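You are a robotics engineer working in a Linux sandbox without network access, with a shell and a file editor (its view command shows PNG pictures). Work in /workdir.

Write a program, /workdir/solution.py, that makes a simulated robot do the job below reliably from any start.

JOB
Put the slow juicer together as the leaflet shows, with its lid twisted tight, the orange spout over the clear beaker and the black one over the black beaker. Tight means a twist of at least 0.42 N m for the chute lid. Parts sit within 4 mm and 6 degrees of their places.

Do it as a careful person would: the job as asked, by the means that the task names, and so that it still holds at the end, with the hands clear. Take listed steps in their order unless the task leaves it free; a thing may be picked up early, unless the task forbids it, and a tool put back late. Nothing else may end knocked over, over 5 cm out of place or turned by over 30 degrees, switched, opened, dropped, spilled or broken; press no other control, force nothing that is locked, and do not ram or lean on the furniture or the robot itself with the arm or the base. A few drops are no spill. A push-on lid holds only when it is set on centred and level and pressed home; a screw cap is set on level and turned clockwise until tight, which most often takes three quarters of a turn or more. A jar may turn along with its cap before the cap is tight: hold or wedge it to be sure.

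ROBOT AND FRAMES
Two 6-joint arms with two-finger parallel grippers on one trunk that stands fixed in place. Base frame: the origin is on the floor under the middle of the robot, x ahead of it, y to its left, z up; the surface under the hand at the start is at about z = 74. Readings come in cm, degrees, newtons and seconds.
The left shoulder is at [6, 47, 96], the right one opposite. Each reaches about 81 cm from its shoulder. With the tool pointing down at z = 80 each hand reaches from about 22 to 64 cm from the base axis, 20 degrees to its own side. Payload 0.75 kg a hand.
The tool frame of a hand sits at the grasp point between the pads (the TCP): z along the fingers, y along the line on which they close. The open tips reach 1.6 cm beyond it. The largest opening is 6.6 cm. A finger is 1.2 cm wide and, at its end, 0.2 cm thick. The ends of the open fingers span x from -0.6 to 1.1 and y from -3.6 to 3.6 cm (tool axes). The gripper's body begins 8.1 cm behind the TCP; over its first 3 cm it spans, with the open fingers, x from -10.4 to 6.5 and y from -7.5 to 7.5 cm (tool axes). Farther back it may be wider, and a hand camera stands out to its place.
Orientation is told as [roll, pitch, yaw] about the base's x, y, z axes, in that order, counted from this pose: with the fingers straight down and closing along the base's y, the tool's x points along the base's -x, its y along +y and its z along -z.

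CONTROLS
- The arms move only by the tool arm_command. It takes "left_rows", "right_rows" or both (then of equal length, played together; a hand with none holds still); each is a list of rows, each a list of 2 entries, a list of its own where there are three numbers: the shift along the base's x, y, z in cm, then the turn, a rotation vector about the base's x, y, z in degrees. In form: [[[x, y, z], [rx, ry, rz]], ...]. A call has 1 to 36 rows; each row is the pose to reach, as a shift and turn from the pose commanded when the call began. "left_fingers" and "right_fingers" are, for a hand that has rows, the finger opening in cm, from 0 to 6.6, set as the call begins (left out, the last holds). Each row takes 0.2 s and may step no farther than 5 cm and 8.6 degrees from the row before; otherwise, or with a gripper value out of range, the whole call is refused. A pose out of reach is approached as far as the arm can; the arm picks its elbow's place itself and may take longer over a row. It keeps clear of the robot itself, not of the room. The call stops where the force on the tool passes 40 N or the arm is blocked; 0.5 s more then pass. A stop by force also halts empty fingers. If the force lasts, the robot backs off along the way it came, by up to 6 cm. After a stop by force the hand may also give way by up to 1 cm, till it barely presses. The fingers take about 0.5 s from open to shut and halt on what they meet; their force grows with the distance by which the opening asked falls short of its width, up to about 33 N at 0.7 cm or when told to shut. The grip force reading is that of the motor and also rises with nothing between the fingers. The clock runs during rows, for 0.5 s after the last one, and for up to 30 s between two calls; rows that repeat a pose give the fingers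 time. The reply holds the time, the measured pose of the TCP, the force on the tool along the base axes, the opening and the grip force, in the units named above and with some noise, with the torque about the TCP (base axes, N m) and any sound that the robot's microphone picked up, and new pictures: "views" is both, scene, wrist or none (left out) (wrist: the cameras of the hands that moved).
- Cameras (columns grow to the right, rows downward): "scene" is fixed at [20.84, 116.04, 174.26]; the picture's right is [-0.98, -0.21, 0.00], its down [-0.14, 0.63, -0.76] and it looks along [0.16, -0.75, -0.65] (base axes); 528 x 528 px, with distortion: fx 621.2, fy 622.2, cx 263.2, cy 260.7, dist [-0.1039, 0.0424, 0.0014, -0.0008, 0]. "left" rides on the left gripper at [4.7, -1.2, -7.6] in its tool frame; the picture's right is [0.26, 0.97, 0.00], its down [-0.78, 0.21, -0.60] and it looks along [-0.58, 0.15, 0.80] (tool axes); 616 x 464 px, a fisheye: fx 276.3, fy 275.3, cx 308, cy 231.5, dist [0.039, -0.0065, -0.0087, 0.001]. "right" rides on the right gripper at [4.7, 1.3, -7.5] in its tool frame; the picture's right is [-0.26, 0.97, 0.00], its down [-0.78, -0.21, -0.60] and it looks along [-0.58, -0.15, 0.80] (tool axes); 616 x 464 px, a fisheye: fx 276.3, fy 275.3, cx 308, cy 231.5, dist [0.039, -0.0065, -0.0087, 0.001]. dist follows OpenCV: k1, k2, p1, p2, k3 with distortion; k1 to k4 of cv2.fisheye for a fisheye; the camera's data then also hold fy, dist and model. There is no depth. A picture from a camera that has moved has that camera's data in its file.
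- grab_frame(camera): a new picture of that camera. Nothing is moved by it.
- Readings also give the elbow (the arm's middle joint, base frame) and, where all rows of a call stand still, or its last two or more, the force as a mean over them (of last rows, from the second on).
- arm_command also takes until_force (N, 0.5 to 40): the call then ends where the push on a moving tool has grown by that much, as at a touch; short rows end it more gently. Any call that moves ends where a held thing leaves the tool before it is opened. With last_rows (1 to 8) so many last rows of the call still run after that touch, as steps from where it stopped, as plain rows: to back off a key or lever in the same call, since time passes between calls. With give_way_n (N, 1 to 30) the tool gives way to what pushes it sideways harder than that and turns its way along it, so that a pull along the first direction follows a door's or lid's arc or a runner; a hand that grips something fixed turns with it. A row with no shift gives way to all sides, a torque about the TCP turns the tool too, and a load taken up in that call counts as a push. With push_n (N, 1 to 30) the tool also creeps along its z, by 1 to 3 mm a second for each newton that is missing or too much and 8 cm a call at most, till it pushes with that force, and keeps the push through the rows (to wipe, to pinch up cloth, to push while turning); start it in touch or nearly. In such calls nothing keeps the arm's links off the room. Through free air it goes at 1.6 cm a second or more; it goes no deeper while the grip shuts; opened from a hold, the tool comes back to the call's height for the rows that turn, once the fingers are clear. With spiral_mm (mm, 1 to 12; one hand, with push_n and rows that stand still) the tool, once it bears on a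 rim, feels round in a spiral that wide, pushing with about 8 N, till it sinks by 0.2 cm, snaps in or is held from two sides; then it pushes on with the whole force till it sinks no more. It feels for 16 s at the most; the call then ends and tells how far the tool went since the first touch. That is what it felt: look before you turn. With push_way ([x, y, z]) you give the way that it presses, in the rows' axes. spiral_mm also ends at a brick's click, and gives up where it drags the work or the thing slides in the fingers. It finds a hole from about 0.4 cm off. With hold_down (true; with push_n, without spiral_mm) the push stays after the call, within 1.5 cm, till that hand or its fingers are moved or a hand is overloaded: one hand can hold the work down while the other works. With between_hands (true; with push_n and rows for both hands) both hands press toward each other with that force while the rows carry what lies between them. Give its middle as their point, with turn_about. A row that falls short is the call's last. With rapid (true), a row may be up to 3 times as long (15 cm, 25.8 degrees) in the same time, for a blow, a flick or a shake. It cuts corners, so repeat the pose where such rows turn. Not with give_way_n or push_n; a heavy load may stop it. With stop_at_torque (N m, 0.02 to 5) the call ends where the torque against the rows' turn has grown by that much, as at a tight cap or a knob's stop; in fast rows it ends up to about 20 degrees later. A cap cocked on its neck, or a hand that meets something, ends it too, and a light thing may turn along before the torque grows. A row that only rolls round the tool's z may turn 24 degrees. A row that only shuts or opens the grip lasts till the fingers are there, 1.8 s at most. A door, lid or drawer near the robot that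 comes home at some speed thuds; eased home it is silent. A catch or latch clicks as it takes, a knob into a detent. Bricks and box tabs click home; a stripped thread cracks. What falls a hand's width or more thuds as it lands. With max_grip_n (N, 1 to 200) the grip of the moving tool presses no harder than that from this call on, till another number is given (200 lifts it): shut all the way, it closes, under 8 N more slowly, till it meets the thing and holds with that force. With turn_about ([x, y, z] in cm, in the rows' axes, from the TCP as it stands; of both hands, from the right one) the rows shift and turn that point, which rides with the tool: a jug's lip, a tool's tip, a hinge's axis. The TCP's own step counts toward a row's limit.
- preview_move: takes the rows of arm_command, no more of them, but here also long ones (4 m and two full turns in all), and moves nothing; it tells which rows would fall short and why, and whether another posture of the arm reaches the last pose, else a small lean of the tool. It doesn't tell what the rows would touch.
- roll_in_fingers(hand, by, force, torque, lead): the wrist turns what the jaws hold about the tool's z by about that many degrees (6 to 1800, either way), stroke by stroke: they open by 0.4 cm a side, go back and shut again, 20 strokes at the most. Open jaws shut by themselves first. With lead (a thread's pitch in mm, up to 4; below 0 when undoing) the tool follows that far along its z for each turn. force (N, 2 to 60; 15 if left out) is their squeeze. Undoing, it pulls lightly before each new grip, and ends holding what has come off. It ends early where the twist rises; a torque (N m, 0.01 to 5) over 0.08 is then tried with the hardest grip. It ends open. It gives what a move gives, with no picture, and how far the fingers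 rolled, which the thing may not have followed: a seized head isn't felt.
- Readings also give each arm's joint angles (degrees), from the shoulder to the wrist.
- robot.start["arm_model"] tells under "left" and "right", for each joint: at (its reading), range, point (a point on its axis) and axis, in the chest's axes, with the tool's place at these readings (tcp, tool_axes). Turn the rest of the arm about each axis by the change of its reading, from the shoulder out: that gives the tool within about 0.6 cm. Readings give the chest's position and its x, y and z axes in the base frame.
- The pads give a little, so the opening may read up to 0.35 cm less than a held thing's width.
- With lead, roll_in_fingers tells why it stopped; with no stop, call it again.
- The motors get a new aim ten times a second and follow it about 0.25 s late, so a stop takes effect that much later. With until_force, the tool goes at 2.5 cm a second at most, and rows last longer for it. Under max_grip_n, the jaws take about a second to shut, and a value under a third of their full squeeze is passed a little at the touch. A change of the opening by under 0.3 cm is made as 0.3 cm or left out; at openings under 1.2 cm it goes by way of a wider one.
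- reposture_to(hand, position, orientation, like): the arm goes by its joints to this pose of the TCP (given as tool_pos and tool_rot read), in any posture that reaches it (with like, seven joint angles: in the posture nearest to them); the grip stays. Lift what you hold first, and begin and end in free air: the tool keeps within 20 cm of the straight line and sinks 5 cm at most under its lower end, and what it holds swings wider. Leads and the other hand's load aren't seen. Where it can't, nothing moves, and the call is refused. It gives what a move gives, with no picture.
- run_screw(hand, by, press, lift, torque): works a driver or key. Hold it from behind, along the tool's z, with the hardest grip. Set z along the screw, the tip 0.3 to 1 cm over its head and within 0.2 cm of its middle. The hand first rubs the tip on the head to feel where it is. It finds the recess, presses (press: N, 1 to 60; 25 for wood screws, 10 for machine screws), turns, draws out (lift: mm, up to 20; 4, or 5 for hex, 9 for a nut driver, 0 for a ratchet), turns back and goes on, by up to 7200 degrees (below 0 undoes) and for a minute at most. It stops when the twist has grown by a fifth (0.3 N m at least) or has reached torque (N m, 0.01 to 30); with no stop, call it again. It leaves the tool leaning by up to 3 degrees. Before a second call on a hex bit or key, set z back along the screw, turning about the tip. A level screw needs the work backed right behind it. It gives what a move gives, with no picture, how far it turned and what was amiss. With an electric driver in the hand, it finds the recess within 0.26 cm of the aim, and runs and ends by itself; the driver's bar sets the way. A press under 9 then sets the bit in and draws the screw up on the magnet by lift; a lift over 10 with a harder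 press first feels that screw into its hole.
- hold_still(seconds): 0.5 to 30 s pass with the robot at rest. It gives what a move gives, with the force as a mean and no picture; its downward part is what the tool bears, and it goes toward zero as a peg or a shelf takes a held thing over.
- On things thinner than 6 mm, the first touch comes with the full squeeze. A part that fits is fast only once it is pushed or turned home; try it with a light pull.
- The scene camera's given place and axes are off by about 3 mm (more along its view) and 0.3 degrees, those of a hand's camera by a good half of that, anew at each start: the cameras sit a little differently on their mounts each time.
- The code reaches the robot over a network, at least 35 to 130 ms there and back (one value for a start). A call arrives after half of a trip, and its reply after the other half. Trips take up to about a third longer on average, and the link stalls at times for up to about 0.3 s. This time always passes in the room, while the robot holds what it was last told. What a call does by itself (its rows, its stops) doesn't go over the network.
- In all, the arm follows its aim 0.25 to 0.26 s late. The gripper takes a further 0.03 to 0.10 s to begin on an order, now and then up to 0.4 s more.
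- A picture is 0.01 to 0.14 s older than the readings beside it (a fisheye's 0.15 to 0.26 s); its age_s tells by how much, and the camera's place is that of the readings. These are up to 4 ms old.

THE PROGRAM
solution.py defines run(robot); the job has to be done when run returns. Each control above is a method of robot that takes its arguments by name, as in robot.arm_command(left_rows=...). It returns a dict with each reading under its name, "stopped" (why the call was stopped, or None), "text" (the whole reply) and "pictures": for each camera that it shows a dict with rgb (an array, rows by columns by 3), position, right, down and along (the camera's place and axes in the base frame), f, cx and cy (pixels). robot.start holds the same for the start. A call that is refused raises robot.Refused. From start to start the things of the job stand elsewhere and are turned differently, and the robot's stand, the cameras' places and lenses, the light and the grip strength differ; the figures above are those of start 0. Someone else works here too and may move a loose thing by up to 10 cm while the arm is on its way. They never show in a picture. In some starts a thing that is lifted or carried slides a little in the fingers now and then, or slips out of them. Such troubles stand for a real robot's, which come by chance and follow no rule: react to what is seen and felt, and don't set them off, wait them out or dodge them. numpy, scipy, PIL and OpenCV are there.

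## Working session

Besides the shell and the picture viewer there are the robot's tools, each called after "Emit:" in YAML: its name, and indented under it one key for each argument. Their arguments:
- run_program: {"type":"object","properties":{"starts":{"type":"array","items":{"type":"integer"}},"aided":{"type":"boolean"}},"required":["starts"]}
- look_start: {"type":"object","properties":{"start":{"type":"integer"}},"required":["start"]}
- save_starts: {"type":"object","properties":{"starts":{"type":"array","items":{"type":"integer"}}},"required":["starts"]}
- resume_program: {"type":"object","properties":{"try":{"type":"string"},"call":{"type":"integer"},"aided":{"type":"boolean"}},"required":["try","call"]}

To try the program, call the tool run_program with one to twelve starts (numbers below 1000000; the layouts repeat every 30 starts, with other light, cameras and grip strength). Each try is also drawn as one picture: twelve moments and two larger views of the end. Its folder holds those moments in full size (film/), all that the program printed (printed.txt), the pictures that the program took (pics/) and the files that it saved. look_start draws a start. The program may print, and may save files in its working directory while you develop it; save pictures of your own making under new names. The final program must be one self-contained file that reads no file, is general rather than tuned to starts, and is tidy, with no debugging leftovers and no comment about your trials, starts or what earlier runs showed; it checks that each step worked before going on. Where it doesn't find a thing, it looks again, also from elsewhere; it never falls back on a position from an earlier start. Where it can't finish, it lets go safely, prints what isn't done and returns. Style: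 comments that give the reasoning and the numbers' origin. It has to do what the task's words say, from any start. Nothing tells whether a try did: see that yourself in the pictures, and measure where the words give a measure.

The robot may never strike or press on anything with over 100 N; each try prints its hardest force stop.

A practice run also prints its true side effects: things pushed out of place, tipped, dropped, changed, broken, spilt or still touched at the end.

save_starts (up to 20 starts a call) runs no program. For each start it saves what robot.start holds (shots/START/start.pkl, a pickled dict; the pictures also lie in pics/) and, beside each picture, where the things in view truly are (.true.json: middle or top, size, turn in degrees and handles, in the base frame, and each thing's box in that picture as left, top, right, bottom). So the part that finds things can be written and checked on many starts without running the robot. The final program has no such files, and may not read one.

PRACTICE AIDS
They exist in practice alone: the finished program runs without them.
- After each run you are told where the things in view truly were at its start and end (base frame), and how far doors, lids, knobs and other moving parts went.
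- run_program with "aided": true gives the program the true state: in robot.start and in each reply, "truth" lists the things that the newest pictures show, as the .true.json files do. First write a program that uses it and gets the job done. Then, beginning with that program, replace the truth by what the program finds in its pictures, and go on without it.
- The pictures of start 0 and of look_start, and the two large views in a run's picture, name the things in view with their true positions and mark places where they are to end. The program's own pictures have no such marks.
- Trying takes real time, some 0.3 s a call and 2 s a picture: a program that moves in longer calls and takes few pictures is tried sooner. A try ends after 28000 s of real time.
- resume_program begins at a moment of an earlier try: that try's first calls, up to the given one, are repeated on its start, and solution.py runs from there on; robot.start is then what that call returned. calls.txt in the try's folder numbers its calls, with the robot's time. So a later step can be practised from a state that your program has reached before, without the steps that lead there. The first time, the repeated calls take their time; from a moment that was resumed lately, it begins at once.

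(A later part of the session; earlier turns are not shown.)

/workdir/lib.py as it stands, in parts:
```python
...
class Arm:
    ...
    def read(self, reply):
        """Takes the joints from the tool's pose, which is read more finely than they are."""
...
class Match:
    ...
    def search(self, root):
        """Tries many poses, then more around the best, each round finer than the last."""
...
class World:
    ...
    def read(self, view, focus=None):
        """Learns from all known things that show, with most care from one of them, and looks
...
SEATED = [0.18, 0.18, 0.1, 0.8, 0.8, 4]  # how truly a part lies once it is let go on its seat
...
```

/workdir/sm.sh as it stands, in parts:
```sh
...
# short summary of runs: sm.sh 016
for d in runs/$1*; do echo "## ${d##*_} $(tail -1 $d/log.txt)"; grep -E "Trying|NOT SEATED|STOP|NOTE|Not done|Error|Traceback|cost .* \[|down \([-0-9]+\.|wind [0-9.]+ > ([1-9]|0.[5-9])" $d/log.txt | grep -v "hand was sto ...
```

View /workdir/v/a.png

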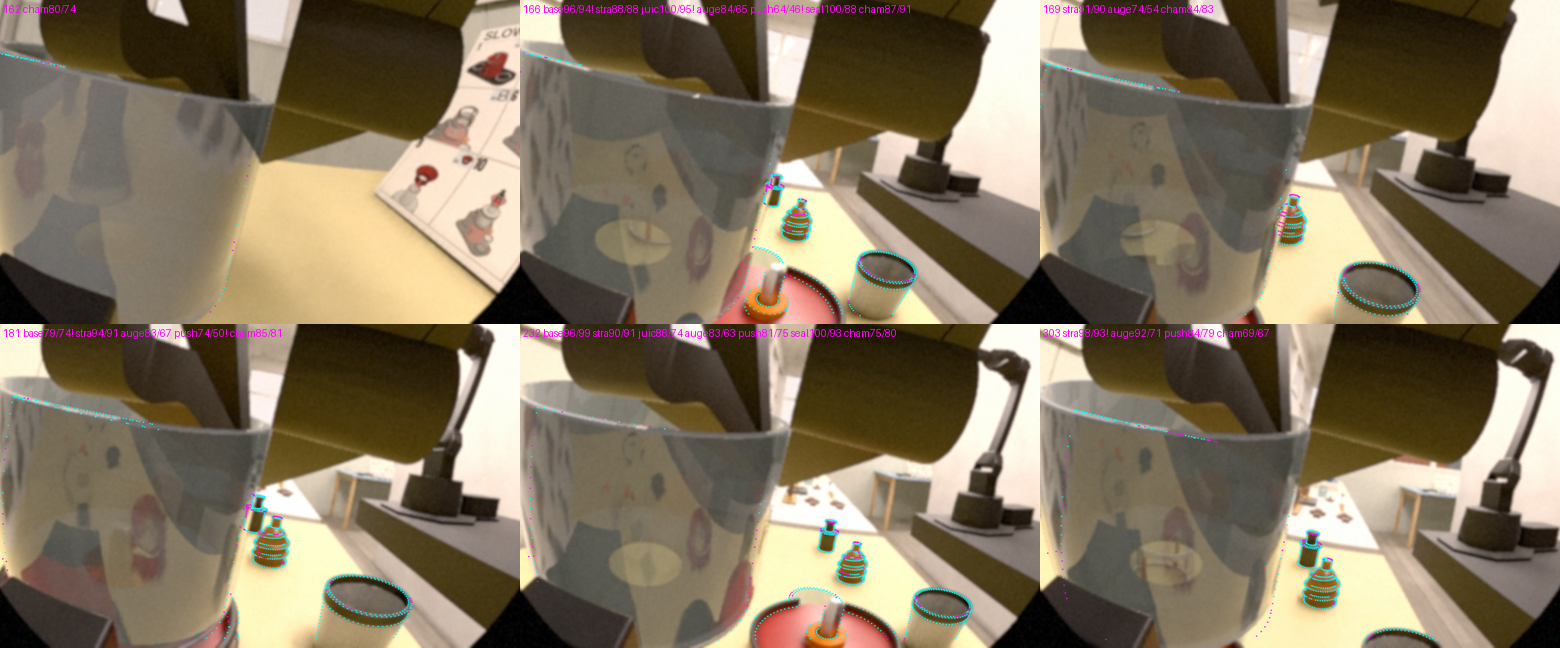

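```bash
cd /workdir; cat > t25.py <<'EOF'
import glob,re,sys
import numpy as np
from collections import defaultdict
R=defaultdict(list)
for d in sorted(sum([glob.glob('runs/%s_start*'%r) for r in sys.argv[1:]],[])):
    try: L=open(d+'/log.txt').read().split('\n')
    except: continue
    rec=None
    for i,l in enumerate(L):
        if l.startswith('== ['):
            rec=None
            if 'stroke' in l: continue
            cur=l.split(']')[1].split(':')[0].strip(); tilt=int(l.split('tilt ')[1].split()[0])
            if 'lean' not in l and tilt in (10,20,30,38,45,51,56): rec=dict(d=d[5:].replace('_start',':'),tries=0,err=None,bad=0,w=0); R[cur,tilt].append(rec)
        if rec is None: continue
        if ' down (' in l:
            if not rec['tries']:
                e=re.search(r'err \[(.*?)\]',L[i-1]); rec['err']=e and np.array(e.group(1).split(),float)
                m=re.search(r'lean ([\d.]+) err.*truelean (\d+)',L[i-1]); rec['dl']=m and abs(float(m.group(1))-float(m.group(2)))
            rec['tries']+=1
        if 'NOT SEATED' in l or ('Trying' in l and rec['tries']): rec['bad']=1
for k in sorted(R):
    v=[r for r in R[k] if r['err'] is not None]
    if not v: continue
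    e=np.array([np.hypot(*r['err'][:2]) for r in v])
    print('%-13s %2d n%3d xy mean %.2f max %.2f  dlean max %.1f retry %d bad %s'%(*k,len(v),e.mean(),e.max(),max(r['dl'] for r in v),sum(r['tries']>1 for r in v),[r['d'] for r in v if r['bad']]))
EOF
python t25.py 025 026 027 028 031 033 039 041 042; for s in 151; do awk '/== .*chamber/{f=1} /== .*cage/{f=0} f' runs/042_start$s/log.txt | sed -E 's/; the commanded pose.*//; s/ +/ /g' | cut -c1-220; done;  awk '/== .*funnel/{f=1} f' runs/042_start155/log.txt | sed -E 's/; the commanded pose.*//; s/ +/ /g; s/look .*(funn[0-9/]+).*\| rel/\1 rel/' | cut -c1-200
```

```text
auger         20 n 23 xy mean 0.11 max 0.22  dlean max 1.4 retry 0 bad []
auger         30 n 33 xy mean 0.11 max 0.21  dlean max 1.9 retry 1 bad ['033:120']
auger         38 n 13 xy mean 0.13 max 0.22  dlean max 0.8 retry 0 bad []
auger         51 n  3 xy mean 0.18 max 0.22  dlean max 0.5 retry 0 bad []
cage          20 n 18 xy mean 0.10 max 0.17  dlean max 1.0 retry 0 bad []
cage          30 n 22 xy mean 0.12 max 0.20  dlean max 1.0 retry 1 bad []
cage          38 n 15 xy mean 0.11 max 0.22  dlean max 1.2 retry 0 bad []
cage          45 n  7 xy mean 0.14 max 0.22  dlean max 2.0 retry 0 bad []
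cage          51 n  7 xy mean 0.10 max 0.20  dlean max 2.0 retry 0 bad []
chamber       20 n 46 xy mean 0.07 max 0.29  dlean max 0.6 retry 3 bad ['027:80', '033:121', '042:151']
chamber       30 n 17 xy mean 0.06 max 0.18  dlean max 0.6 retry 1 bad []
chamber       38 n  5 xy mean 0.04 max 0.06  dlean max 0.6 retry 0 bad []
chamber       45 n  2 xy mean 0.17 max 0.21  dlean max 0.9 retry 0 bad []
chamber       51 n  3 xy mean 0.39 max 0.52  dlean max 3.4 retry 2 bad ['042:154']
funnel        45 n 72 xy mean 0.10 max 0.25  dlean max 0.8 retry 4 bad ['033:114', '033:125', '042:155']
juice beaker  20 n 49 xy mean 0.08 max 0.15  dlean max 1.0 retry 3 bad []
juice beaker  30 n 12 xy mean 0.09 max 0.19  dlean max 0.5 retry 3 bad []
juice beaker  38 n  8 xy mean 0.09 max 0.14  dlean max 0.6 retry 4 bad []
juice beaker  56 n  2 xy mean 0.16 max 0.19  dlean max 1.5 retry 0 bad []
lid           20 n 16 xy mean 0.10 max 0.22  dlean max 0.8 retry 0 bad []
lid           30 n 42 xy mean 0.14 max 0.55  dlean max 2.1 retry 2 bad ['033:120']
lid           38 n  9 xy mean 0.18 max 0.41  dlean max 4.9 retry 0 bad []
lid           45 n  2 xy mean 0.17 max 0.18  dlean max 1.1 retry 1 bad []
pulp beaker   20 n 68 xy mean 0.12 max 2.00  dlean max 38.0 retry 9 bad ['027:79']
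pulp beaker   30 n  4 xy mean 0.14 max 0.18  dlean max 0.5 retry 1 bad []
pulp beaker   56 n  1 xy mean 0.11 max 0.11  dlean max 0.9 retry 0 bad []
pusher        20 n  6 xy mean 0.10 max 0.18  dlean max 1.5 retry 0 bad ['031:100']
pusher        30 n 14 xy mean 0.09 max 0.19  dlean max 1.6 retry 0 bad []
pusher        38 n 26 xy mean 0.14 max 0.48  dlean max 1.8 retry 1 bad []
pusher        45 n 10 xy mean 0.14 max 0.25  dlean max 2.0 retry 0 bad []
pusher        51 n  7 xy mean 0.16 max 0.31  dlean max 1.0 retry 1 bad []
pusher        56 n  6 xy mean 0.17 max 0.28  dlean max 0.8 retry 0 bad []
seal          10 n  5 xy mean 0.11 max 0.21  dlean max 26.7 retry 1 bad ['033:122']
seal          20 n 38 xy mean 0.07 max 0.12  dlean max 0.9 retry 2 bad ['041:149']
seal          30 n 23 xy mean 0.10 max 0.20  dlean max 0.8 retry 2 bad []
seal          38 n  7 xy mean 0.09 max 0.14  dlean max 0.9 retry 2 bad ['033:124']
strainer      20 n 12 xy mean 0.07 max 0.13  dlean max 0.6 retry 0 bad []
strainer      30 n 20 xy mean 0.07 max 0.16  dlean max 1.2 retry 1 bad []
strainer      38 n 12 xy mean 0.20 max 0.31  dlean max 1.3 retry 0 bad []
strainer      45 n 16 xy mean 0.12 max 0.21  dlean max 1.4 retry 0 bad []
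strainer      51 n  4 xy mean 0.15 max 0.18  dlean max 0.7 retry 0 bad []
strainer      56 n  5 xy mean 0.11 max 0.17  dlean max 0.7 retry 0 bad []
== [123] chamber: left tilt 20 az -69>-70 cost 1.4 
 [126] t198 look l:cham93/93 | rel [ 1.42 28.03 3.73] lean 0.0 err [ 0.22 -0.07 -0.02] truelean 0 yaw -90.0/-89.0
 [129] t201 look l:cham98/97 | rel [ 1.42 28.03 3.73] lean 0.0 err [ 0.22 -0.07 -0.02] truelean 0 yaw -89.9/-89.0
 [134] t206 look l:cham95/94 | rel [ 1.44 27.57 6.69] lean 2.5 err [ 0.24 -0.03 -0.06] truelean 2 yaw -86.0/-83.0 w0.32
 [137] t212 look l:base97/93 cham96/94 | rel [-6.59 0.75 19.93] lean 1.1 err [ 0.01 0.15 -0.02] truelean 1 yaw -91.5/-88.0 w0.32
 [140] t215 look l:cham92/93 | rel [ 0.08 0.03 18.68] lean 0.4 err [-0.02 0.03 0.03] truelean 0 yaw -91.5/-87.0 w0.32
 [152] down (0, 0) 3.9(1,-0,-1|1) 3.4(0,2,-1|2) 2.7(-1,-1,0|1) 2.2(2,1,0|2) 1.8(2,1,-1|2) 1.0(-1,0,1|1) 0.9(-2,1,-3|5) 0.6(-3,-0,-6|7) 0.3(-6,-0,-9|10) F [ 1.50 1.30 10.20]
 [157] t230 look l:base91/90 seal86/90 cham83/85 | rel [ 0.54 -0.01 13.91] lean 9.5 err [-0.06 -0.11 -0.14] truelean 10 yaw -85.5/-85.0
 NOT SEATED chamber off [-0.01 0.53 0.68] lean 9.4 yaw 5.0 | true [43.6, 18.1, 88.0] tilt 10 yaw -85.0
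== [157] chamber: left tilt 30 az -3>0 cost 0.9 
 [160] t237 look l:base83/79 pulp66/65 juic78/72 cham90/91 | rel [ 0.54 0.04 13.96] lean 9.5 err [-0.06 -0.06 -0.09] truelean 10 yaw -85.4/-85.0
 [163] t240 look l:base76/73 pulp76/69 juic74/61 cham91/89 | rel [ 0.54 0.05 13.97] lean 9.5 err [-0.06 -0.05 -0.08] truelean 10 yaw -85.5/-85.0
 [168] t246 look l:base86/81 juic73/70 cham89/91 | rel [ 0.90 0.16 18.69] lean 11.0 err [-0.00 0.06 -0.06] truelean 11 yaw -90.7/-90.0 w0.38
 [171] t249 look l:base78/73 juic80/75 cham91/88 | rel [-3.09 -0.22 20.02] lean 0.5 err [ 0.01 0.08 -0.13] truelean 1 yaw -90.2/-89.0 w0.38
 [174] t252 look l:cham92/88 | rel [-0.10 -0.10 18.70] lean 0.2 err [ 0.00 -0.00 -0.15] truelean 0 yaw -90.9/-90.0 w0.38
 [186] down (0, 0) 4.0(-1,-1,-0|2) 3.4(1,-1,-0|1) 2.9(0,-0,-0|0) 2.1(1,-1,2|3) 1.8(-0,-0,-1|3) 1.0(-0,-0,1|1) 0.8(-1,1,-2|2) 0.2(-0,1,-2|2) 0.0(-1,1,-5|7) -0.0(-3,2,-9|16) F [-0.80 -1.40 15.60]
 [191] t268 look l:base87/86 pulp73/75 juic84/81 cham91/89 | rel [ 0.10 -0.00 13.22] lean 0.1 err [-0.10 -0.00 -0.03] truelean 0 yaw -89.0/-88.0
 SEATED chamber off [-0.01 0.09 -0.01] lean 0.2 yaw 1.6 | true [43.2, 18.0, 87.2] tilt 0 yaw -88.0
== [362] funnel: left tilt 45 az 59>0 cost 1.8 
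 [365] t476 funn96/96 rel [-10.03 24.06 1.65] lean 0.0 err [ 0.27 0.06 -0.10] truelean 0
 [368] t479 funn96/90 rel [-10.11 24.07 1.65] lean 0.0 err [ 0.19 0.07 -0.10] truelean 0
 [373] t484 funn94/94 rel [-10.08 24.10 4.77] lean 2.5 err [ 0.22 0.10 -0.18] truelean 3 w0.23
 [376] t492 funn88/91 rel [ 0.13 0.03 27.80] lean 0.8 err [-0.17 0.03 0.15] truelean 2 w0.19
 [379] t494 funn90/94 rel [ 0.08 0.01 26.54] lean 0.4 err [-0.02 0.01 -0.01] truelean 1 w0.19
 [383] down (0, 0) 2.0(0,-0,-3|-0) 1.4(-1,-0,-3|4) 1.5(-2,0,-9|5) F [ 5.30 -9.60 5.20]
 [385] t499 funn95/88 rel [ 0.25 0.14 24.61] lean 1.6 err [ 0.05 0.04 -0.04] truelean 2 w0.19
 [392] down (-0.08, 0.09) 2.2(-1,1,-5|2) 1.3(-1,-1,-2|-1) 1.2(-0,1,-6|3) 0.2(-1,1,-2|10) 0.2(-2,2,-7|12) F [ 2.30 -4.90 12.50]
 [397] t511 funn95/92 rel [-0.19 0.19 23.65] lean 10.6 err [ 0.01 0.19 -0.10] truelean 11
 NOT SEATED funnel off [-0.11 -0.24 0.49] lean 10.7 yaw 24.7 | true [52.8, 3.0, 97.7] tilt 11 yaw 101.0
== [397] funnel: right tilt 45 az 73>79 cost 1.6 
 [401] t522 funn91/95 rel [-0.21 0.13 23.62] lean 10.5 err [-0.01 0.13 -0.13] truelean 11
 [404] t525 funn96/95 rel [-0.25 0.11 23.62] lean 10.7 err [-0.05 0.11 -0.13] truelean 11
 [409] t530 funn92/94 rel [-0.40 0.01 26.34] lean 10.3 err [-0.00 0.01 -0.11] truelean 10 w0.28
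 [412] t533 funn96/97 rel [-0.07 0.16 27.58] lean 1.5 err [-0.07 0.06 -0.07] truelean 1 w0.28
 [415] t536 funn96/96 rel [ 0.04 -0.10 26.39] lean 0.8 err [-0.06 0.10 -0.16] truelean 1 w0.28
 [422] down (0, 0) 1.9(-0,-0,-2|2) 1.0(0,-0,1|2) 0.9(-0,-0,-3|1) 0.1(0,-0,-1|2) 0.1(-0,-1,-6|4) 0.1(-1,-1,-10|5) F [9.40 7.50 4.60]
 [427] t548 funn96/96 rel [ 0.03 0.06 23.19] lean 0.3 err [-0.17 0.06 -0.16] truelean 0
 SEATED funnel off [-0.03 0.05 0.02] lean 0.2 yaw 19.8 | true [53.2, 3.0, 97.3] tilt 0 yaw 95.0
== [427] pusher: right tilt 51 az -9>49 cost 6.4 
 [430] t553 look r:push91/88 | rel [ 11.37 -20.31 3.85] lean 0.1 err [-0.13 0.09 -0.10] truelean 0
 [433] t555 look r:push89/83 | rel [ 11.36 -20.34 3.85] lean 0.0 err [-0.14 0.06 -0.10] truelean 0
 [438] t561 look r:push67/70 | rel [ 11.75 -20.55 6.48] lean 9.7 err [-0.15 -0.05 -0.07] truelean 12 w2.41
 [441] t567 funn92/88 rel [-12.48 1.01 31.67] lean 0.6 err [-0.18 0.11 -0.28] truelean 3 w2.40
Trying again: the right hand can't reach there
== [442] pusher: right tilt 41 az 50>-17 cost 1.2 [35.80 0.20] lean 0
 [444] t570 funn94/91 rel [-12.46 1.01 31.73] lean 1.1 err [-0.16 0.11 -0.22] truelean 3 w2.40
 [447] t576 look r:base95/93 pulp95/91 juic93/87 push80/74 | rel [-17.32 -2.55 6.76] lean 2.1 err [-0.02 0.05 -0.19] truelean 2 w2.40
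 [450] t579 look r:base94/94 pulp99/86 juic92/82 push82/77 | rel [-17.52 -2.30 5.73] lean 0.4 err [-0.12 0.10 -0.22] truelean 0 w2.40
 [455] down (0, 0) -0.0(1,3,4|3) -0.1(0,1,-1|3) -0.1(-3,-2,-6|8) -0.1(-4,-3,-8|11) F [-1.40 0.90 10.90]
 [460] t588 funn91/93 rel [-17.13 -2.10 3.86] lean 0.0 err [-0.13 0.10 -0.09] truelean 0
== [460] pusher: left tilt 45 az 20>-40 cost 3.3 
 [464] t601 funn93/91 rel [-17.07 -2.05 3.86] lean 0.0 err [-0.07 0.15 -0.09] truelean 0
 [467] t603 funn94/94 rel [-17.04 -2.03 3.85] lean 0.3 err [-0.04 0.17 -0.10] truelean 0
 [472] t610 funn97/94 rel [-17.00 -2.09 6.99] lean 0.4 err [-0.10 0.21 -0.06] truelean 1 w2.58
 [475] t614 funn95/94 rel [-11.54 -3.55 31.78] lean 17.3 err [-0.24 0.25 -0.07] truelean 16 w2.61
Trying again: the pusher has swung in the fingers
== [476] pusher: left tilt 28 az -40>-2 cost 0.6 [35.80 0.20] lean 0
 [478] t619 funn95/94 rel [-11.53 -3.52 31.84] lean 17.6 err [-0.23 0.18 -0.11] truelean 16 w2.61
 [481] t623 funn88/86 rel [-17.35 -2.10 6.93] lean 0.6 err [-0.25 0.20 -0.02] truelean 1 w2.61
 [484] t626 funn88/78 rel [-17.45 -2.55 5.89] lean 0.2 err [-0.25 0.15 0.04] truelean 1 w2.61
 [489] down (0, 0) 0.2(0,-1,0|3) 0.1(-3,2,-5|6) 0.1(-3,3,-10|12) F [-3.80 7.00 12.10]
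 [494] t635 funn96/92 rel [-17.23 -2.48 3.86] lean 0.0 err [-0.13 0.22 -0.09] truelean 0
== [494] pusher: left tilt 45 az 19>-40 cost 4.4 
 [497] t639 funn95/91 rel [-17.15 -2.45 3.86] lean 0.0 err [-0.05 0.25 -0.09] truelean 0
 [500] t642 funn94/94 rel [-17.12 -2.45 3.87] lean 0.5 err [-0.02 0.25 -0.08] truelean 0
 [505] t648 funn94/91 rel [-17.21 -2.46 7.01] lean 1.7 err [-0.11 0.14 0.06] truelean 0 w2.47
 [508] t653 funn91/91 rel [-12.12 -3.10 31.99] lean 0.9 err [-0.12 0.20 -0.06] truelean 1 w2.47
 [511] t657 funn97/91 rel [ 0.42 0.16 30.48] lean 0.7 err [-0.08 -0.04 -0.07] truelean 2 w2.47
 [527] down (0, 0) 7.0(1,1,-2|4) 6.7(0,-0,-5|4) 5.7(-0,1,0|3) 5.4(-0,1,-2|4) 4.4(1,0,2|3) 4.2(0,1,-1|3) 3.1(1,1,4|2) 3.2(-1,0,-2|3) 2.1(-0,0,3|2) 1.9(0,0,-1|1) 1.6(-0,1,-3|2) 1.0(0,1,-3|1) 0.3(1,1,-1|
 [532] t676 funn96/94 rel [ 0.20 -0.08 22.18] lean 0.2 err [ 0.00 -0.08 -0.27] truelean 0
 SEATED pusher off [0.05 0.10 0.07] lean 0.2 yaw 5.1 | true [53.2, 3.0, 96.4] tilt 0 yaw 100.0
END calls 533 t 681
```

```bash
cd /workdir; ls; cat src/f_plan.py
```

```text
aimerr.py
allp.py
aug.py
ay.py
build.sh
bund.py
bund2.py
bundle.py
cam.py
data.py
dev.py
dims.py
dl.py
ed.py
ev.py
fin.py
fing.py
fit0.py
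fr2.py
fr3.py
fric.py
hid.py
hist.py
hyp.py
kin.py
leaf.py
lf2.py
lib.py
ly.py
mont.py
mv.py
mvs.py
old
one.py
p1.py
p2.py
p3.py
p4.py
pics
pl.py
pl2.py
raw.py
refit.py
replay.py
rf.py
rf2.py
rp.py
rs.py
rt.py
runs
scale.py
scale2.py
seat.py
seq.py
shots
sl2.py
sl3.py
slip.py
slipm.py
sm.sh
so.py
solution.py
src
start0
surv.py
t1.py
t10.py
t11.py
t12.py
t13.py
t14.py
t15.py
t16.py
t17.py
t18.py
t19.py
t2.py
t20.py
t21.py
t22.py
t23.py
t24.py
t25.py
t3.py
t4.py
t5.py
t6.py
t7.py
t8.py
t9.py
truth.py
v
why.py
zoom.py


# ---------------------------------------------------------------- grips and free space

class Grip:
    """How a part is held, and where it belongs on the base.

    depth: how far under its top the fingers reach
    width: its thickness there; gap: the opening with which the fingers come and go
    tilts: the angles between the fingers and its axis from which the planner chooses
    seat: its place in the base's frame; on: the part that centres it
    wall: the radius of the wall that they pinch; without it they take it across
    entry: how far over its seat it first meets the things around it
    drop: how far over its seat it is let go, so that the fingers open above the chamber's rim
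    turn: the least turn after which it fits its seat again
    slack: up to this height it counts as down; caught on something, it would stand higher
    """

    def __init__(self, depth, width, gap, tilts, seat=(0, 0, 0), entry=0,
                 on="base", wall=0, drop=0, turn=1, slack=0.5, force=200):
        self.seat, self.depth, self.width, self.gap = pose(seat), depth, width, gap
        self.tilts, self.entry, self.on, self.wall = tilts, entry, on, wall
        self.drop, self.turn, self.slack, self.force = drop, turn, slack, force
        self.gentle = force < 8  # rubber keeps its shape under that
        self.least = max(0.12, width - 0.6)  # the pads give; a smaller opening has lost it

    def holds(self, shape):
        """The tool's poses on the part, for a hand that comes along the part's x."""
        for tilt in self.tilts:
            # The part of a finger below the top is centred on the line of touch. Its end
            # is 0.9 cm wide, and its lower edge rises 11 degrees less than the tool's axis.
            depth = self.depth if self.wall else 0.7 * self.depth
            behind = min(depth * np.tan(np.radians(tilt + 11)), 9 if self.wall else 2.8)
            ahead = 0.9 * np.cos(np.radians(tilt))
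            sag = ((behind + ahead) / 2) ** 2 / (2 * self.wall) if self.wall else 0
            axes = tool_axes(0, tilt)
            for side in (-1, 1) if self.wall else (0,):
                corner = [(behind - ahead) / 2, side * (self.wall - sag / 2),
                          shape.height - self.depth]
                yield pose(corner - axes @ [0.8, 0, 1.65], axes)


class ConeGrip(Grip):
    """The funnel's wall slopes at 45 degrees, so the fingers close across it at that angle."""

    def holds(self, shape):
        for tilt, roll in itertools.product(self.tilts, (-90, 90)):
            axes = tool_axes(0, tilt) @ about_z(roll)
            rim = np.array([-self.wall, 0, shape.height - 0.1])
            yield pose(rim + axes @ [-0.25, 0, self.depth - 1.65], axes)


class BodyGrip(Grip):
    """Across a lying part, with the pads' middle on its axis. The wrist can't roll all round,
    so from 90 degrees on the hand is the other way up."""

    def holds(self, shape):
        for tilt in self.tilts:
            axes = tool_axes(0, tilt) @ about_z(180 * (tilt >= 90))
            yield pose(UP * (shape.height - self.depth) - axes @ [0.35, 0, 0.6], axes)


class FootGrip(Grip):
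    """On a part that stands on its head."""

    def holds(self, shape):
        return [pose(UP * shape.height, about_y(180)) @ hold for hold in super().holds(shape)]


STEEP = (10, 20, 30, 38, 45, 51, 56)
SIDEWAYS = (50, 58, 64, 69, 90, 110)
# In the leaflet's order. Heights: the tray's seats at 1.0, the chamber's floor 0.3 over the
# deck and its rim 7.5, the lid's chute 5.7 over that rim.
GRIPS = {
    "pulp beaker": Grip(2.5, 5.8, OPEN, STEEP[1:], (-SEAT, 0, 1.2), entry=0.6, slack=0.3),
    "juice beaker": Grip(2.5, 5.8, OPEN, STEEP[1:], (SEAT, 0, 1.2), entry=0.6, slack=0.3),
    "seal": Grip(0.75, 3.0, 4.8, STEEP[:5], UP * DECK, entry=4.0, force=5),
    "chamber": Grip(2.0, 0.3, 2.4, STEEP, UP * DECK, entry=4.0, wall=4.85, turn=360),
    "cage": Grip(0.95, 0.4, 2.0, STEEP, UP * (DECK + 0.4), entry=7.3, on="chamber", wall=4.32,
                 drop=2.45),
    "strainer": Grip(0.95, 0.3, 2.0, STEEP, UP * (DECK + 0.4), entry=7.3, wall=3.83, drop=1.4),
    "auger": Grip(1.3, 1.5, 3.4, STEEP, UP * (DECK + 0.95), entry=6.7, turn=60, slack=0.8),
    "lid": Grip(4.9, 4.8, OPEN, STEEP, UP * (DECK + 7.0), entry=1.2, on="chamber", slack=0.3),
    "funnel": ConeGrip(1.7, 0.3, 2.0, [45], UP * (DECK + 12.0), entry=1.7, on="lid", wall=4.4),
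    "pusher": Grip(1.7, 2.7, 4.4, STEEP, UP * (DECK + 8.75), entry=6.8, on="lid"),
}
# A fallen part is first put right on the table. The strainer, on its head, is pinched between
# the hole in its floor and its outside; lying, it is taken by its rim as usual.
LYING = {"pulp beaker": BodyGrip(2.6, 5.8, OPEN, SIDEWAYS),
         "juice beaker": BodyGrip(2.6, 5.8, OPEN, SIDEWAYS),
         "auger": BodyGrip(4.9, 5.3, OPEN, SIDEWAYS),
         "pusher": BodyGrip(4.7, 3.8, 5.6, SIDEWAYS)}
UPENDED = {"strainer": FootGrip(0.7, 1.7, 3.0, STEEP[2:6], wall=2.6)}
BACK = 7.0  # the hand looks at a part from this far back along the fingers


def backed(tool, distance):
    return shifted(tool, -distance * tool[:3, 2])


def matched(place, hold, planned, turn):
    """The tool's pose at a hold on a part, turned about the part's axis, by a multiple of a
    turn, as near as it goes to a planned pose."""
    spin = wrap(heading((inverse(place) @ planned)[:, 1]) - heading(hold[:, 1]))
    return place @ pose(axes=about_z(turn * round(spin / turn))) @ hold


class Space:
    """What one hand, with what it holds, has to keep clear of. All is told in balls (hand)
    and upright cylinders (things)."""

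    def __init__(self, world, arm, opening, held=None, absent=(), touch=()):
        """held: a shape and its pose in the tool's frame; touch: things that the finger tips
        and the held part may come to; they may then also come close to the table."""
        self.world, self.arm, self.slide = world, arm, 1.5 if held else 0.5
        levels = np.array([1.7, 0, -1.6, -3.3, -4.4, -5.5, -7])
        fingers = np.hstack([finger_sections(opening, side, levels) for side in (-1, 1)])
        near = fingers[:2].reshape(-1, 3)
        if held:
            near = np.r_[near, apply(held[1], held[0].skin)]
        # The gripper's rail, its two cameras and its body, within the given outer measures.
        body = [(x, y, -8.4, 1.4) for x in (-1.3, 1.3) for y in np.linspace(-6.3, 6.3, 7)]
        body += [(5.0, 1.2 * arm.sign, -8.8, 2.0), (-8.0, 0, -11.5, 3.0), (-4.5, 0, -12, 3.0),
                 (0, 0, -13, 4.2), (0, 0, -17, 4.2), (0, 0, -21, 4.2)]
        points = np.r_[near, fingers[2:].reshape(-1, 3)]
        self.balls = np.r_[np.c_[points, np.zeros(len(points))], body]
        self.radii = np.r_[self.balls[:, 3], [4.0] * 4]
        self.near = (np.arange(len(self.radii)) < len(near)) & bool(touch)
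        columns = [(*column, thing in touch) for thing in world.known()
                   if thing.holder not in world.arms and thing not in absent
                   for column in world.columns(thing)]
        self.columns = np.array(columns or [(0, 0, 0, 0, 0)])
        self.spared = self.near[:, None] & (self.columns[:, 4] > 0)
        self.from_leaflet = inverse(world.leaflet)

    def clearance(self, q, lower=0):
        """The least distance at these joint readings; below 0 something would touch."""
        elbow, wrist, axes = self.arm.links(q + self.world.mean[self.world.joints[self.arm]])
        points = np.r_[self.balls[:, :3] @ axes.T + wrist + HAND * axes[:, 2],
                       np.linspace(wrist, elbow, 5)[1:]]
        x, y, z = (points - lower * UP).T
        cx, cy, top, radius, _ = self.columns.T
        things = np.maximum(np.hypot(x[:, None] - cx, y[:, None] - cy) - radius, z[:, None] - top)
        platform = np.maximum(x - 18, z - 85)  # the one that the robot stands on
        # The leaflet with its stand is a wedge, taken larger by the 1.5 cm that it may be off.
        behind, aside, up = apply(self.from_leaflet, points).T
        leaflet = np.max([0.45 * up - 0.89 * (behind + 1.5), up - 27.5, abs(aside) - 22.5], axis=0)
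        apart = np.min([np.where(self.spared, 99, things).min(1), platform, leaflet,
                        np.where(self.near, 15, 1) * (z - TABLE)], axis=0)
        return (apart - self.radii).min()

    def cost(self, tools):
        """How awkward it is to pass through these poses; infinite where it can't be done."""
        postures = [self.world.joints_for(self.arm, tool) for tool in tools]
        room = min(self.arm.room(q) for q in postures)
        if room < 0:
            return np.inf
        clearance = min(self.clearance(q) for q in postures)
        if clearance < 0.3:
            return np.inf
        return (max(0, 3 - room / 5) ** 2 + 2 * max(0, 2.0 - clearance) ** 2
                + (((postures[0][3:] - [0, 65, 0]) / [60, 45, 150]) ** 2).sum())

    def route(self, start, goal):
        """Postures from one to another, a row apart, over whatever is between them. It keeps
        2 cm clear, less near ends that have less, and more above things: a load may slide."""
        def raised(q, up, back):
            tool = self.arm.forward(q)
            way = unit((tool[:3, 3] - self.arm.shoulder) * [1, 1, 0])
            return self.arm.backward(shifted(tool, up * UP - back * way))

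        def spare(q):
            place = self.arm.forward(q)[:3, 3]
            wanted = [clear - 0.2 + 0.5 * np.hypot(*(place - end)[:2]) for end, clear in ends]
            return self.clearance(q, self.slide) - min(2.0, *wanted)

        ends = [(self.arm.forward(q)[:3, 3], self.clearance(q, self.slide)) for q in (start, goal)]
        high = [end[2] for end, _ in ends]
        least = min(0.5, self.clearance(start) - 0.2, self.clearance(goal) - 0.2)
        best = (-np.inf, None)
        for over, back in itertools.product((None, 0, 2, 5, 8, 13, 19, 26), (0, 6, -6, 14)):
            ways = [start, goal]
            if over is not None:
                ways[1:1] = [raised(q, max(high) + over - z, back) for q, z in zip(ways, high)]
            if (over is None and back) or any(self.arm.room(q) < -2 for q in ways[1:-1]):
                continue
            path = self.arm.paced(ways)
            if all(self.clearance(q) >= least for q in path):
                best = max(best, (min(map(spare, path)), path), key=lambda pair: pair[0])
            if best[0] >= 0:
                break
        if best[1] is None:
            raise Trouble("no free way for the %s hand" % self.arm.side)
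        return best[1]


class Leg:
    """One carry: an arm takes a thing with the tool at `hold` on it and sets it down at a
    `spot` on the table or, without one, on its seat; `taking` and `setting` are the tool's
    planned poses."""

    def __init__(self, cost, arm=None, hold=None, taking=None, setting=None, spot=None):
        self.cost, self.arm, self.hold, self.spot = cost, arm, hold, spot
        self.taking, self.setting = taking, setting


def cheapest(best, others):
    """Of pairs of a cost and a leg, the cheapest or the first with nothing awkward about it."""
    while best[0] >= 6 and (other := next(others, None)):
        best = min(best, other, key=lambda pair: pair[0])
    return best


class Planner:
    """Chooses the arm, the hold and the directions from which the hand comes to take a part
    and to set it down; a round part may arrive turned any way."""

    TURNS = [pose(axes=about_z(angle)) for angle in range(0, 360, 10)]

    def __init__(self, world):
        self.world, self.base = world, world.things["base"]
        self.tried = collections.Counter()  # how often each arm and tilt was chosen for a thing

    def seat(self, thing):
        grip = GRIPS[thing.name]
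        base, on = self.world.frame(self.base), self.world.things[grip.on]
        off = apply(inverse(base) @ self.world.frame(on), 2 * on.shape.middle)
        return base @ shifted(grip.seat, off * [1, 1, 0])

    @staticmethod
    def grip(thing, place):
        special = LYING if lies(place) else UPENDED if lean(place) > 90 else GRIPS
        return special.get(thing.name, GRIPS[thing.name])

    def space(self, arm, thing, grip, seated):
        """The room for the fingers about a thing; on the stack they work close to the rest."""
        touch = [thing]
        if seated and "beaker" not in thing.name:
            touch += [t for t in self.world.known() if self.base in (t, t.holder)
                      and "beaker" not in t.name]
        return Space(self.world, arm, grip.gap, absent=[thing], touch=touch)

    def holds(self, thing, grip):
        return [(arm, grip, hold) for arm in self.world.arms for hold in grip.holds(thing.shape)]

    def as_held(self, thing):
        """The one hold of a thing that is in a hand already, and the costs of taking it so."""
        hold = inverse(self.world.frame(thing)) @ self.world.frame(thing.holder)
        costs = np.where(np.arange(len(self.TURNS)), np.inf, 0)
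        return [(thing.holder, thing.grip, hold)], costs[None]

    def costs(self, thing, holds, place, seated):
        """The cost of each hold at a place, for each turn of the hand about the part's axis."""
        grip = holds[0][1]
        lift = UP * (grip.entry - grip.drop + 1.5 if seated else 3.0)
        spaces = {arm: self.space(arm, thing, grip, seated) for arm in self.world.arms}
        costs = np.array([[spaces[arm].cost([tool, backed(tool, BACK), shifted(tool, lift)])
                           for tool in (place @ spin @ hold for spin in self.TURNS)]
                          for arm, _, hold in holds])
        if seated and thing.shape.bead:  # the auger may have to be turned 30 degrees either way
            costs += np.mean([np.roll(np.minimum(costs, 40), k, 1) for k in range(-3, 4)], 0)
        # From a tilt of 30 degrees both the part and its place show best.
        return costs + [[((60 - abs(lean(hold) - 90)) / 25) ** 2] for *_, hold in holds]

    def join(self, thing, holds, place, first, goal, second, spot=None):
        """The best leg from a place to a goal, given the costs at both; it may cost infinity."""
        total = first[:, :, None] + second[:, None, :]
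        if thing.shape.keys:
            total = np.where(np.eye(len(self.TURNS)), total, np.inf)
        k, i, j = np.unravel_index(total.argmin(), total.shape)
        arm, _, hold = holds[k]
        return Leg(total[k, i, j], arm, self.TURNS[i] @ hold, place @ self.TURNS[i] @ hold,
                   goal @ self.TURNS[j] @ hold, spot)

    def free_spots(self, thing):
        """Bare places on the table with room for a thing, the roomiest and handiest first."""
        bare = self.world.bare | (self.world.apart(thing, GRID) < 1)
        room = 0.6 * distance_transform_edt(np.pad(bare, 1))[1:-1, 1:-1]
        for other in self.world.known():
            if other is not thing:
                room = np.minimum(room, self.world.apart(other, GRID))
        far = np.max([np.linalg.norm(GRID - arm.shoulder, axis=2) for arm in self.world.arms], 0)
        spare = room - thing.shape.reach
        worth = np.minimum(spare, 6) - 0.25 * far
        worth[(spare < 1.5) | (GRID[..., 0] < 26)] = -np.inf
        while np.isfinite(worth.max()):
            spot = GRID[np.unravel_index(worth.argmax(), worth.shape)]
            worth[np.linalg.norm(GRID - spot, axis=2) < 6] = -np.inf
            yield pose(spot)

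    def stopovers(self, thing, holds, taking):
        """Legs to places on the table; their costs include going on from there to the seat."""
        place, grip = self.world.frame(thing), GRIPS[thing.name]
        fresh, seat = self.holds(thing, grip), shifted(self.seat(thing), UP * grip.drop)
        last = self.costs(thing, fresh, seat, True)
        for spot in itertools.islice(self.free_spots(thing), 8):
            coming, leaving = (self.costs(thing, h, spot, False) for h in (holds, fresh))
            for k in range(0, len(self.TURNS), 2) if thing.shape.keys else (0,):
                turned = spot @ self.TURNS[k]
                leg = self.join(thing, holds, place, taking, turned, np.roll(coming, -k, 1), turned)
                onward = self.join(thing, fresh, turned, np.roll(leaving, -k, 1), seat, last)
                yield leg.cost + onward.cost, leg

    def layovers(self, thing, holds, taking):
        """Legs that lay a fallen thing down; their costs include taking it up from there."""
        place, shape = self.world.frame(thing), thing.shape
        for spot in itertools.islice(self.free_spots(thing), 3):
            for angle in range(0, 360, 45):
                lying = spot @ shape.resting(about_z(angle) @ about_y(shape.slants[-1]))
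                coming = self.costs(thing, holds, lying, False)
                raising = [h for h in self.holds(thing, self.grip(thing, lying)) if lean(h[2]) > 95]
                leg = self.join(thing, holds, place, taking, lying, coming, lying)
                yield leg.cost + self.costs(thing, raising, lying, False).min(), leg

    def next_leg(self, thing):
        """Straight to its seat if a hand can; else to a place on the table from which one can.
        A fallen thing that no hand can stand up is first laid another way. A hold costs more
        each time that it is chosen, so that what fails again and again is tried differently."""
        place, usual = self.world.frame(thing), GRIPS[thing.name]
        if thing.holder in self.world.arms:
            holds, taking = self.as_held(thing)
        else:
            thing.grip = self.grip(thing, place)
            holds = self.holds(thing, thing.grip)
            taking = self.costs(thing, holds, place, thing.holder is self.base)
            taking += [[self.tried[thing, arm, round(lean(hold))] ** 2] for arm, _, hold in holds]
        best = np.inf, None
        if thing.grip is usual:
            seat = shifted(self.seat(thing), UP * usual.drop)
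            leg = self.join(thing, holds, place, taking, seat, self.costs(thing, holds, seat, True))
            best = leg.cost - 10, leg  # a second carry is worth avoiding
        best = cheapest(best, self.stopovers(thing, holds, taking))
        if best[0] == np.inf and thing.fell and thing.shape.slants:
            best = cheapest(best, self.layovers(thing, holds, taking))
        if best[0] == np.inf:
            return None
        self.tried[thing, best[1].arm, round(lean(best[1].hold))] += 1
        return best[1]

    def way_out(self, thing):
        """A leg on which the thing in a hand is set down on the table. The last cm is left to
        feel, as the finger tips may reach lower than a thing that has swung in them."""
        holds, _ = self.as_held(thing)
        for spot in self.free_spots(thing):
            setting = self.costs(thing, holds, shifted(spot, UP), False)
            if setting.min() < 12:
                spot = spot @ self.TURNS[setting.argmin()]
                return Leg(0, thing.holder, setting=spot @ holds[0][2], spot=spot)
        raise Trouble("there is no room for the %s" % thing.name)

    def stroke(self, lid):
        """A leg that turns the seated lid clockwise, as far as goes well, and by how much."""
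        place, holds = pose(self.world.frame(lid)[:3, 3]), self.holds(lid, GRIPS[lid.name])
        costs = self.costs(lid, holds, place, True)
        arcs = np.array([np.max([np.roll(costs, k, 1) for k in range(n + 1)], 0) - 1.2 * n
                         for n in range(2, 9)])
        n, k, i = np.unravel_index(arcs.argmin(), arcs.shape)
        if not np.isfinite(arcs[n, k, i]):
            raise Trouble("no hand can turn the lid")
        arm, lid.grip, hold = holds[k]
        return Leg(arcs[n, k, i], arm, hold, place @ self.TURNS[i] @ hold), 10 * (n + 2)
```

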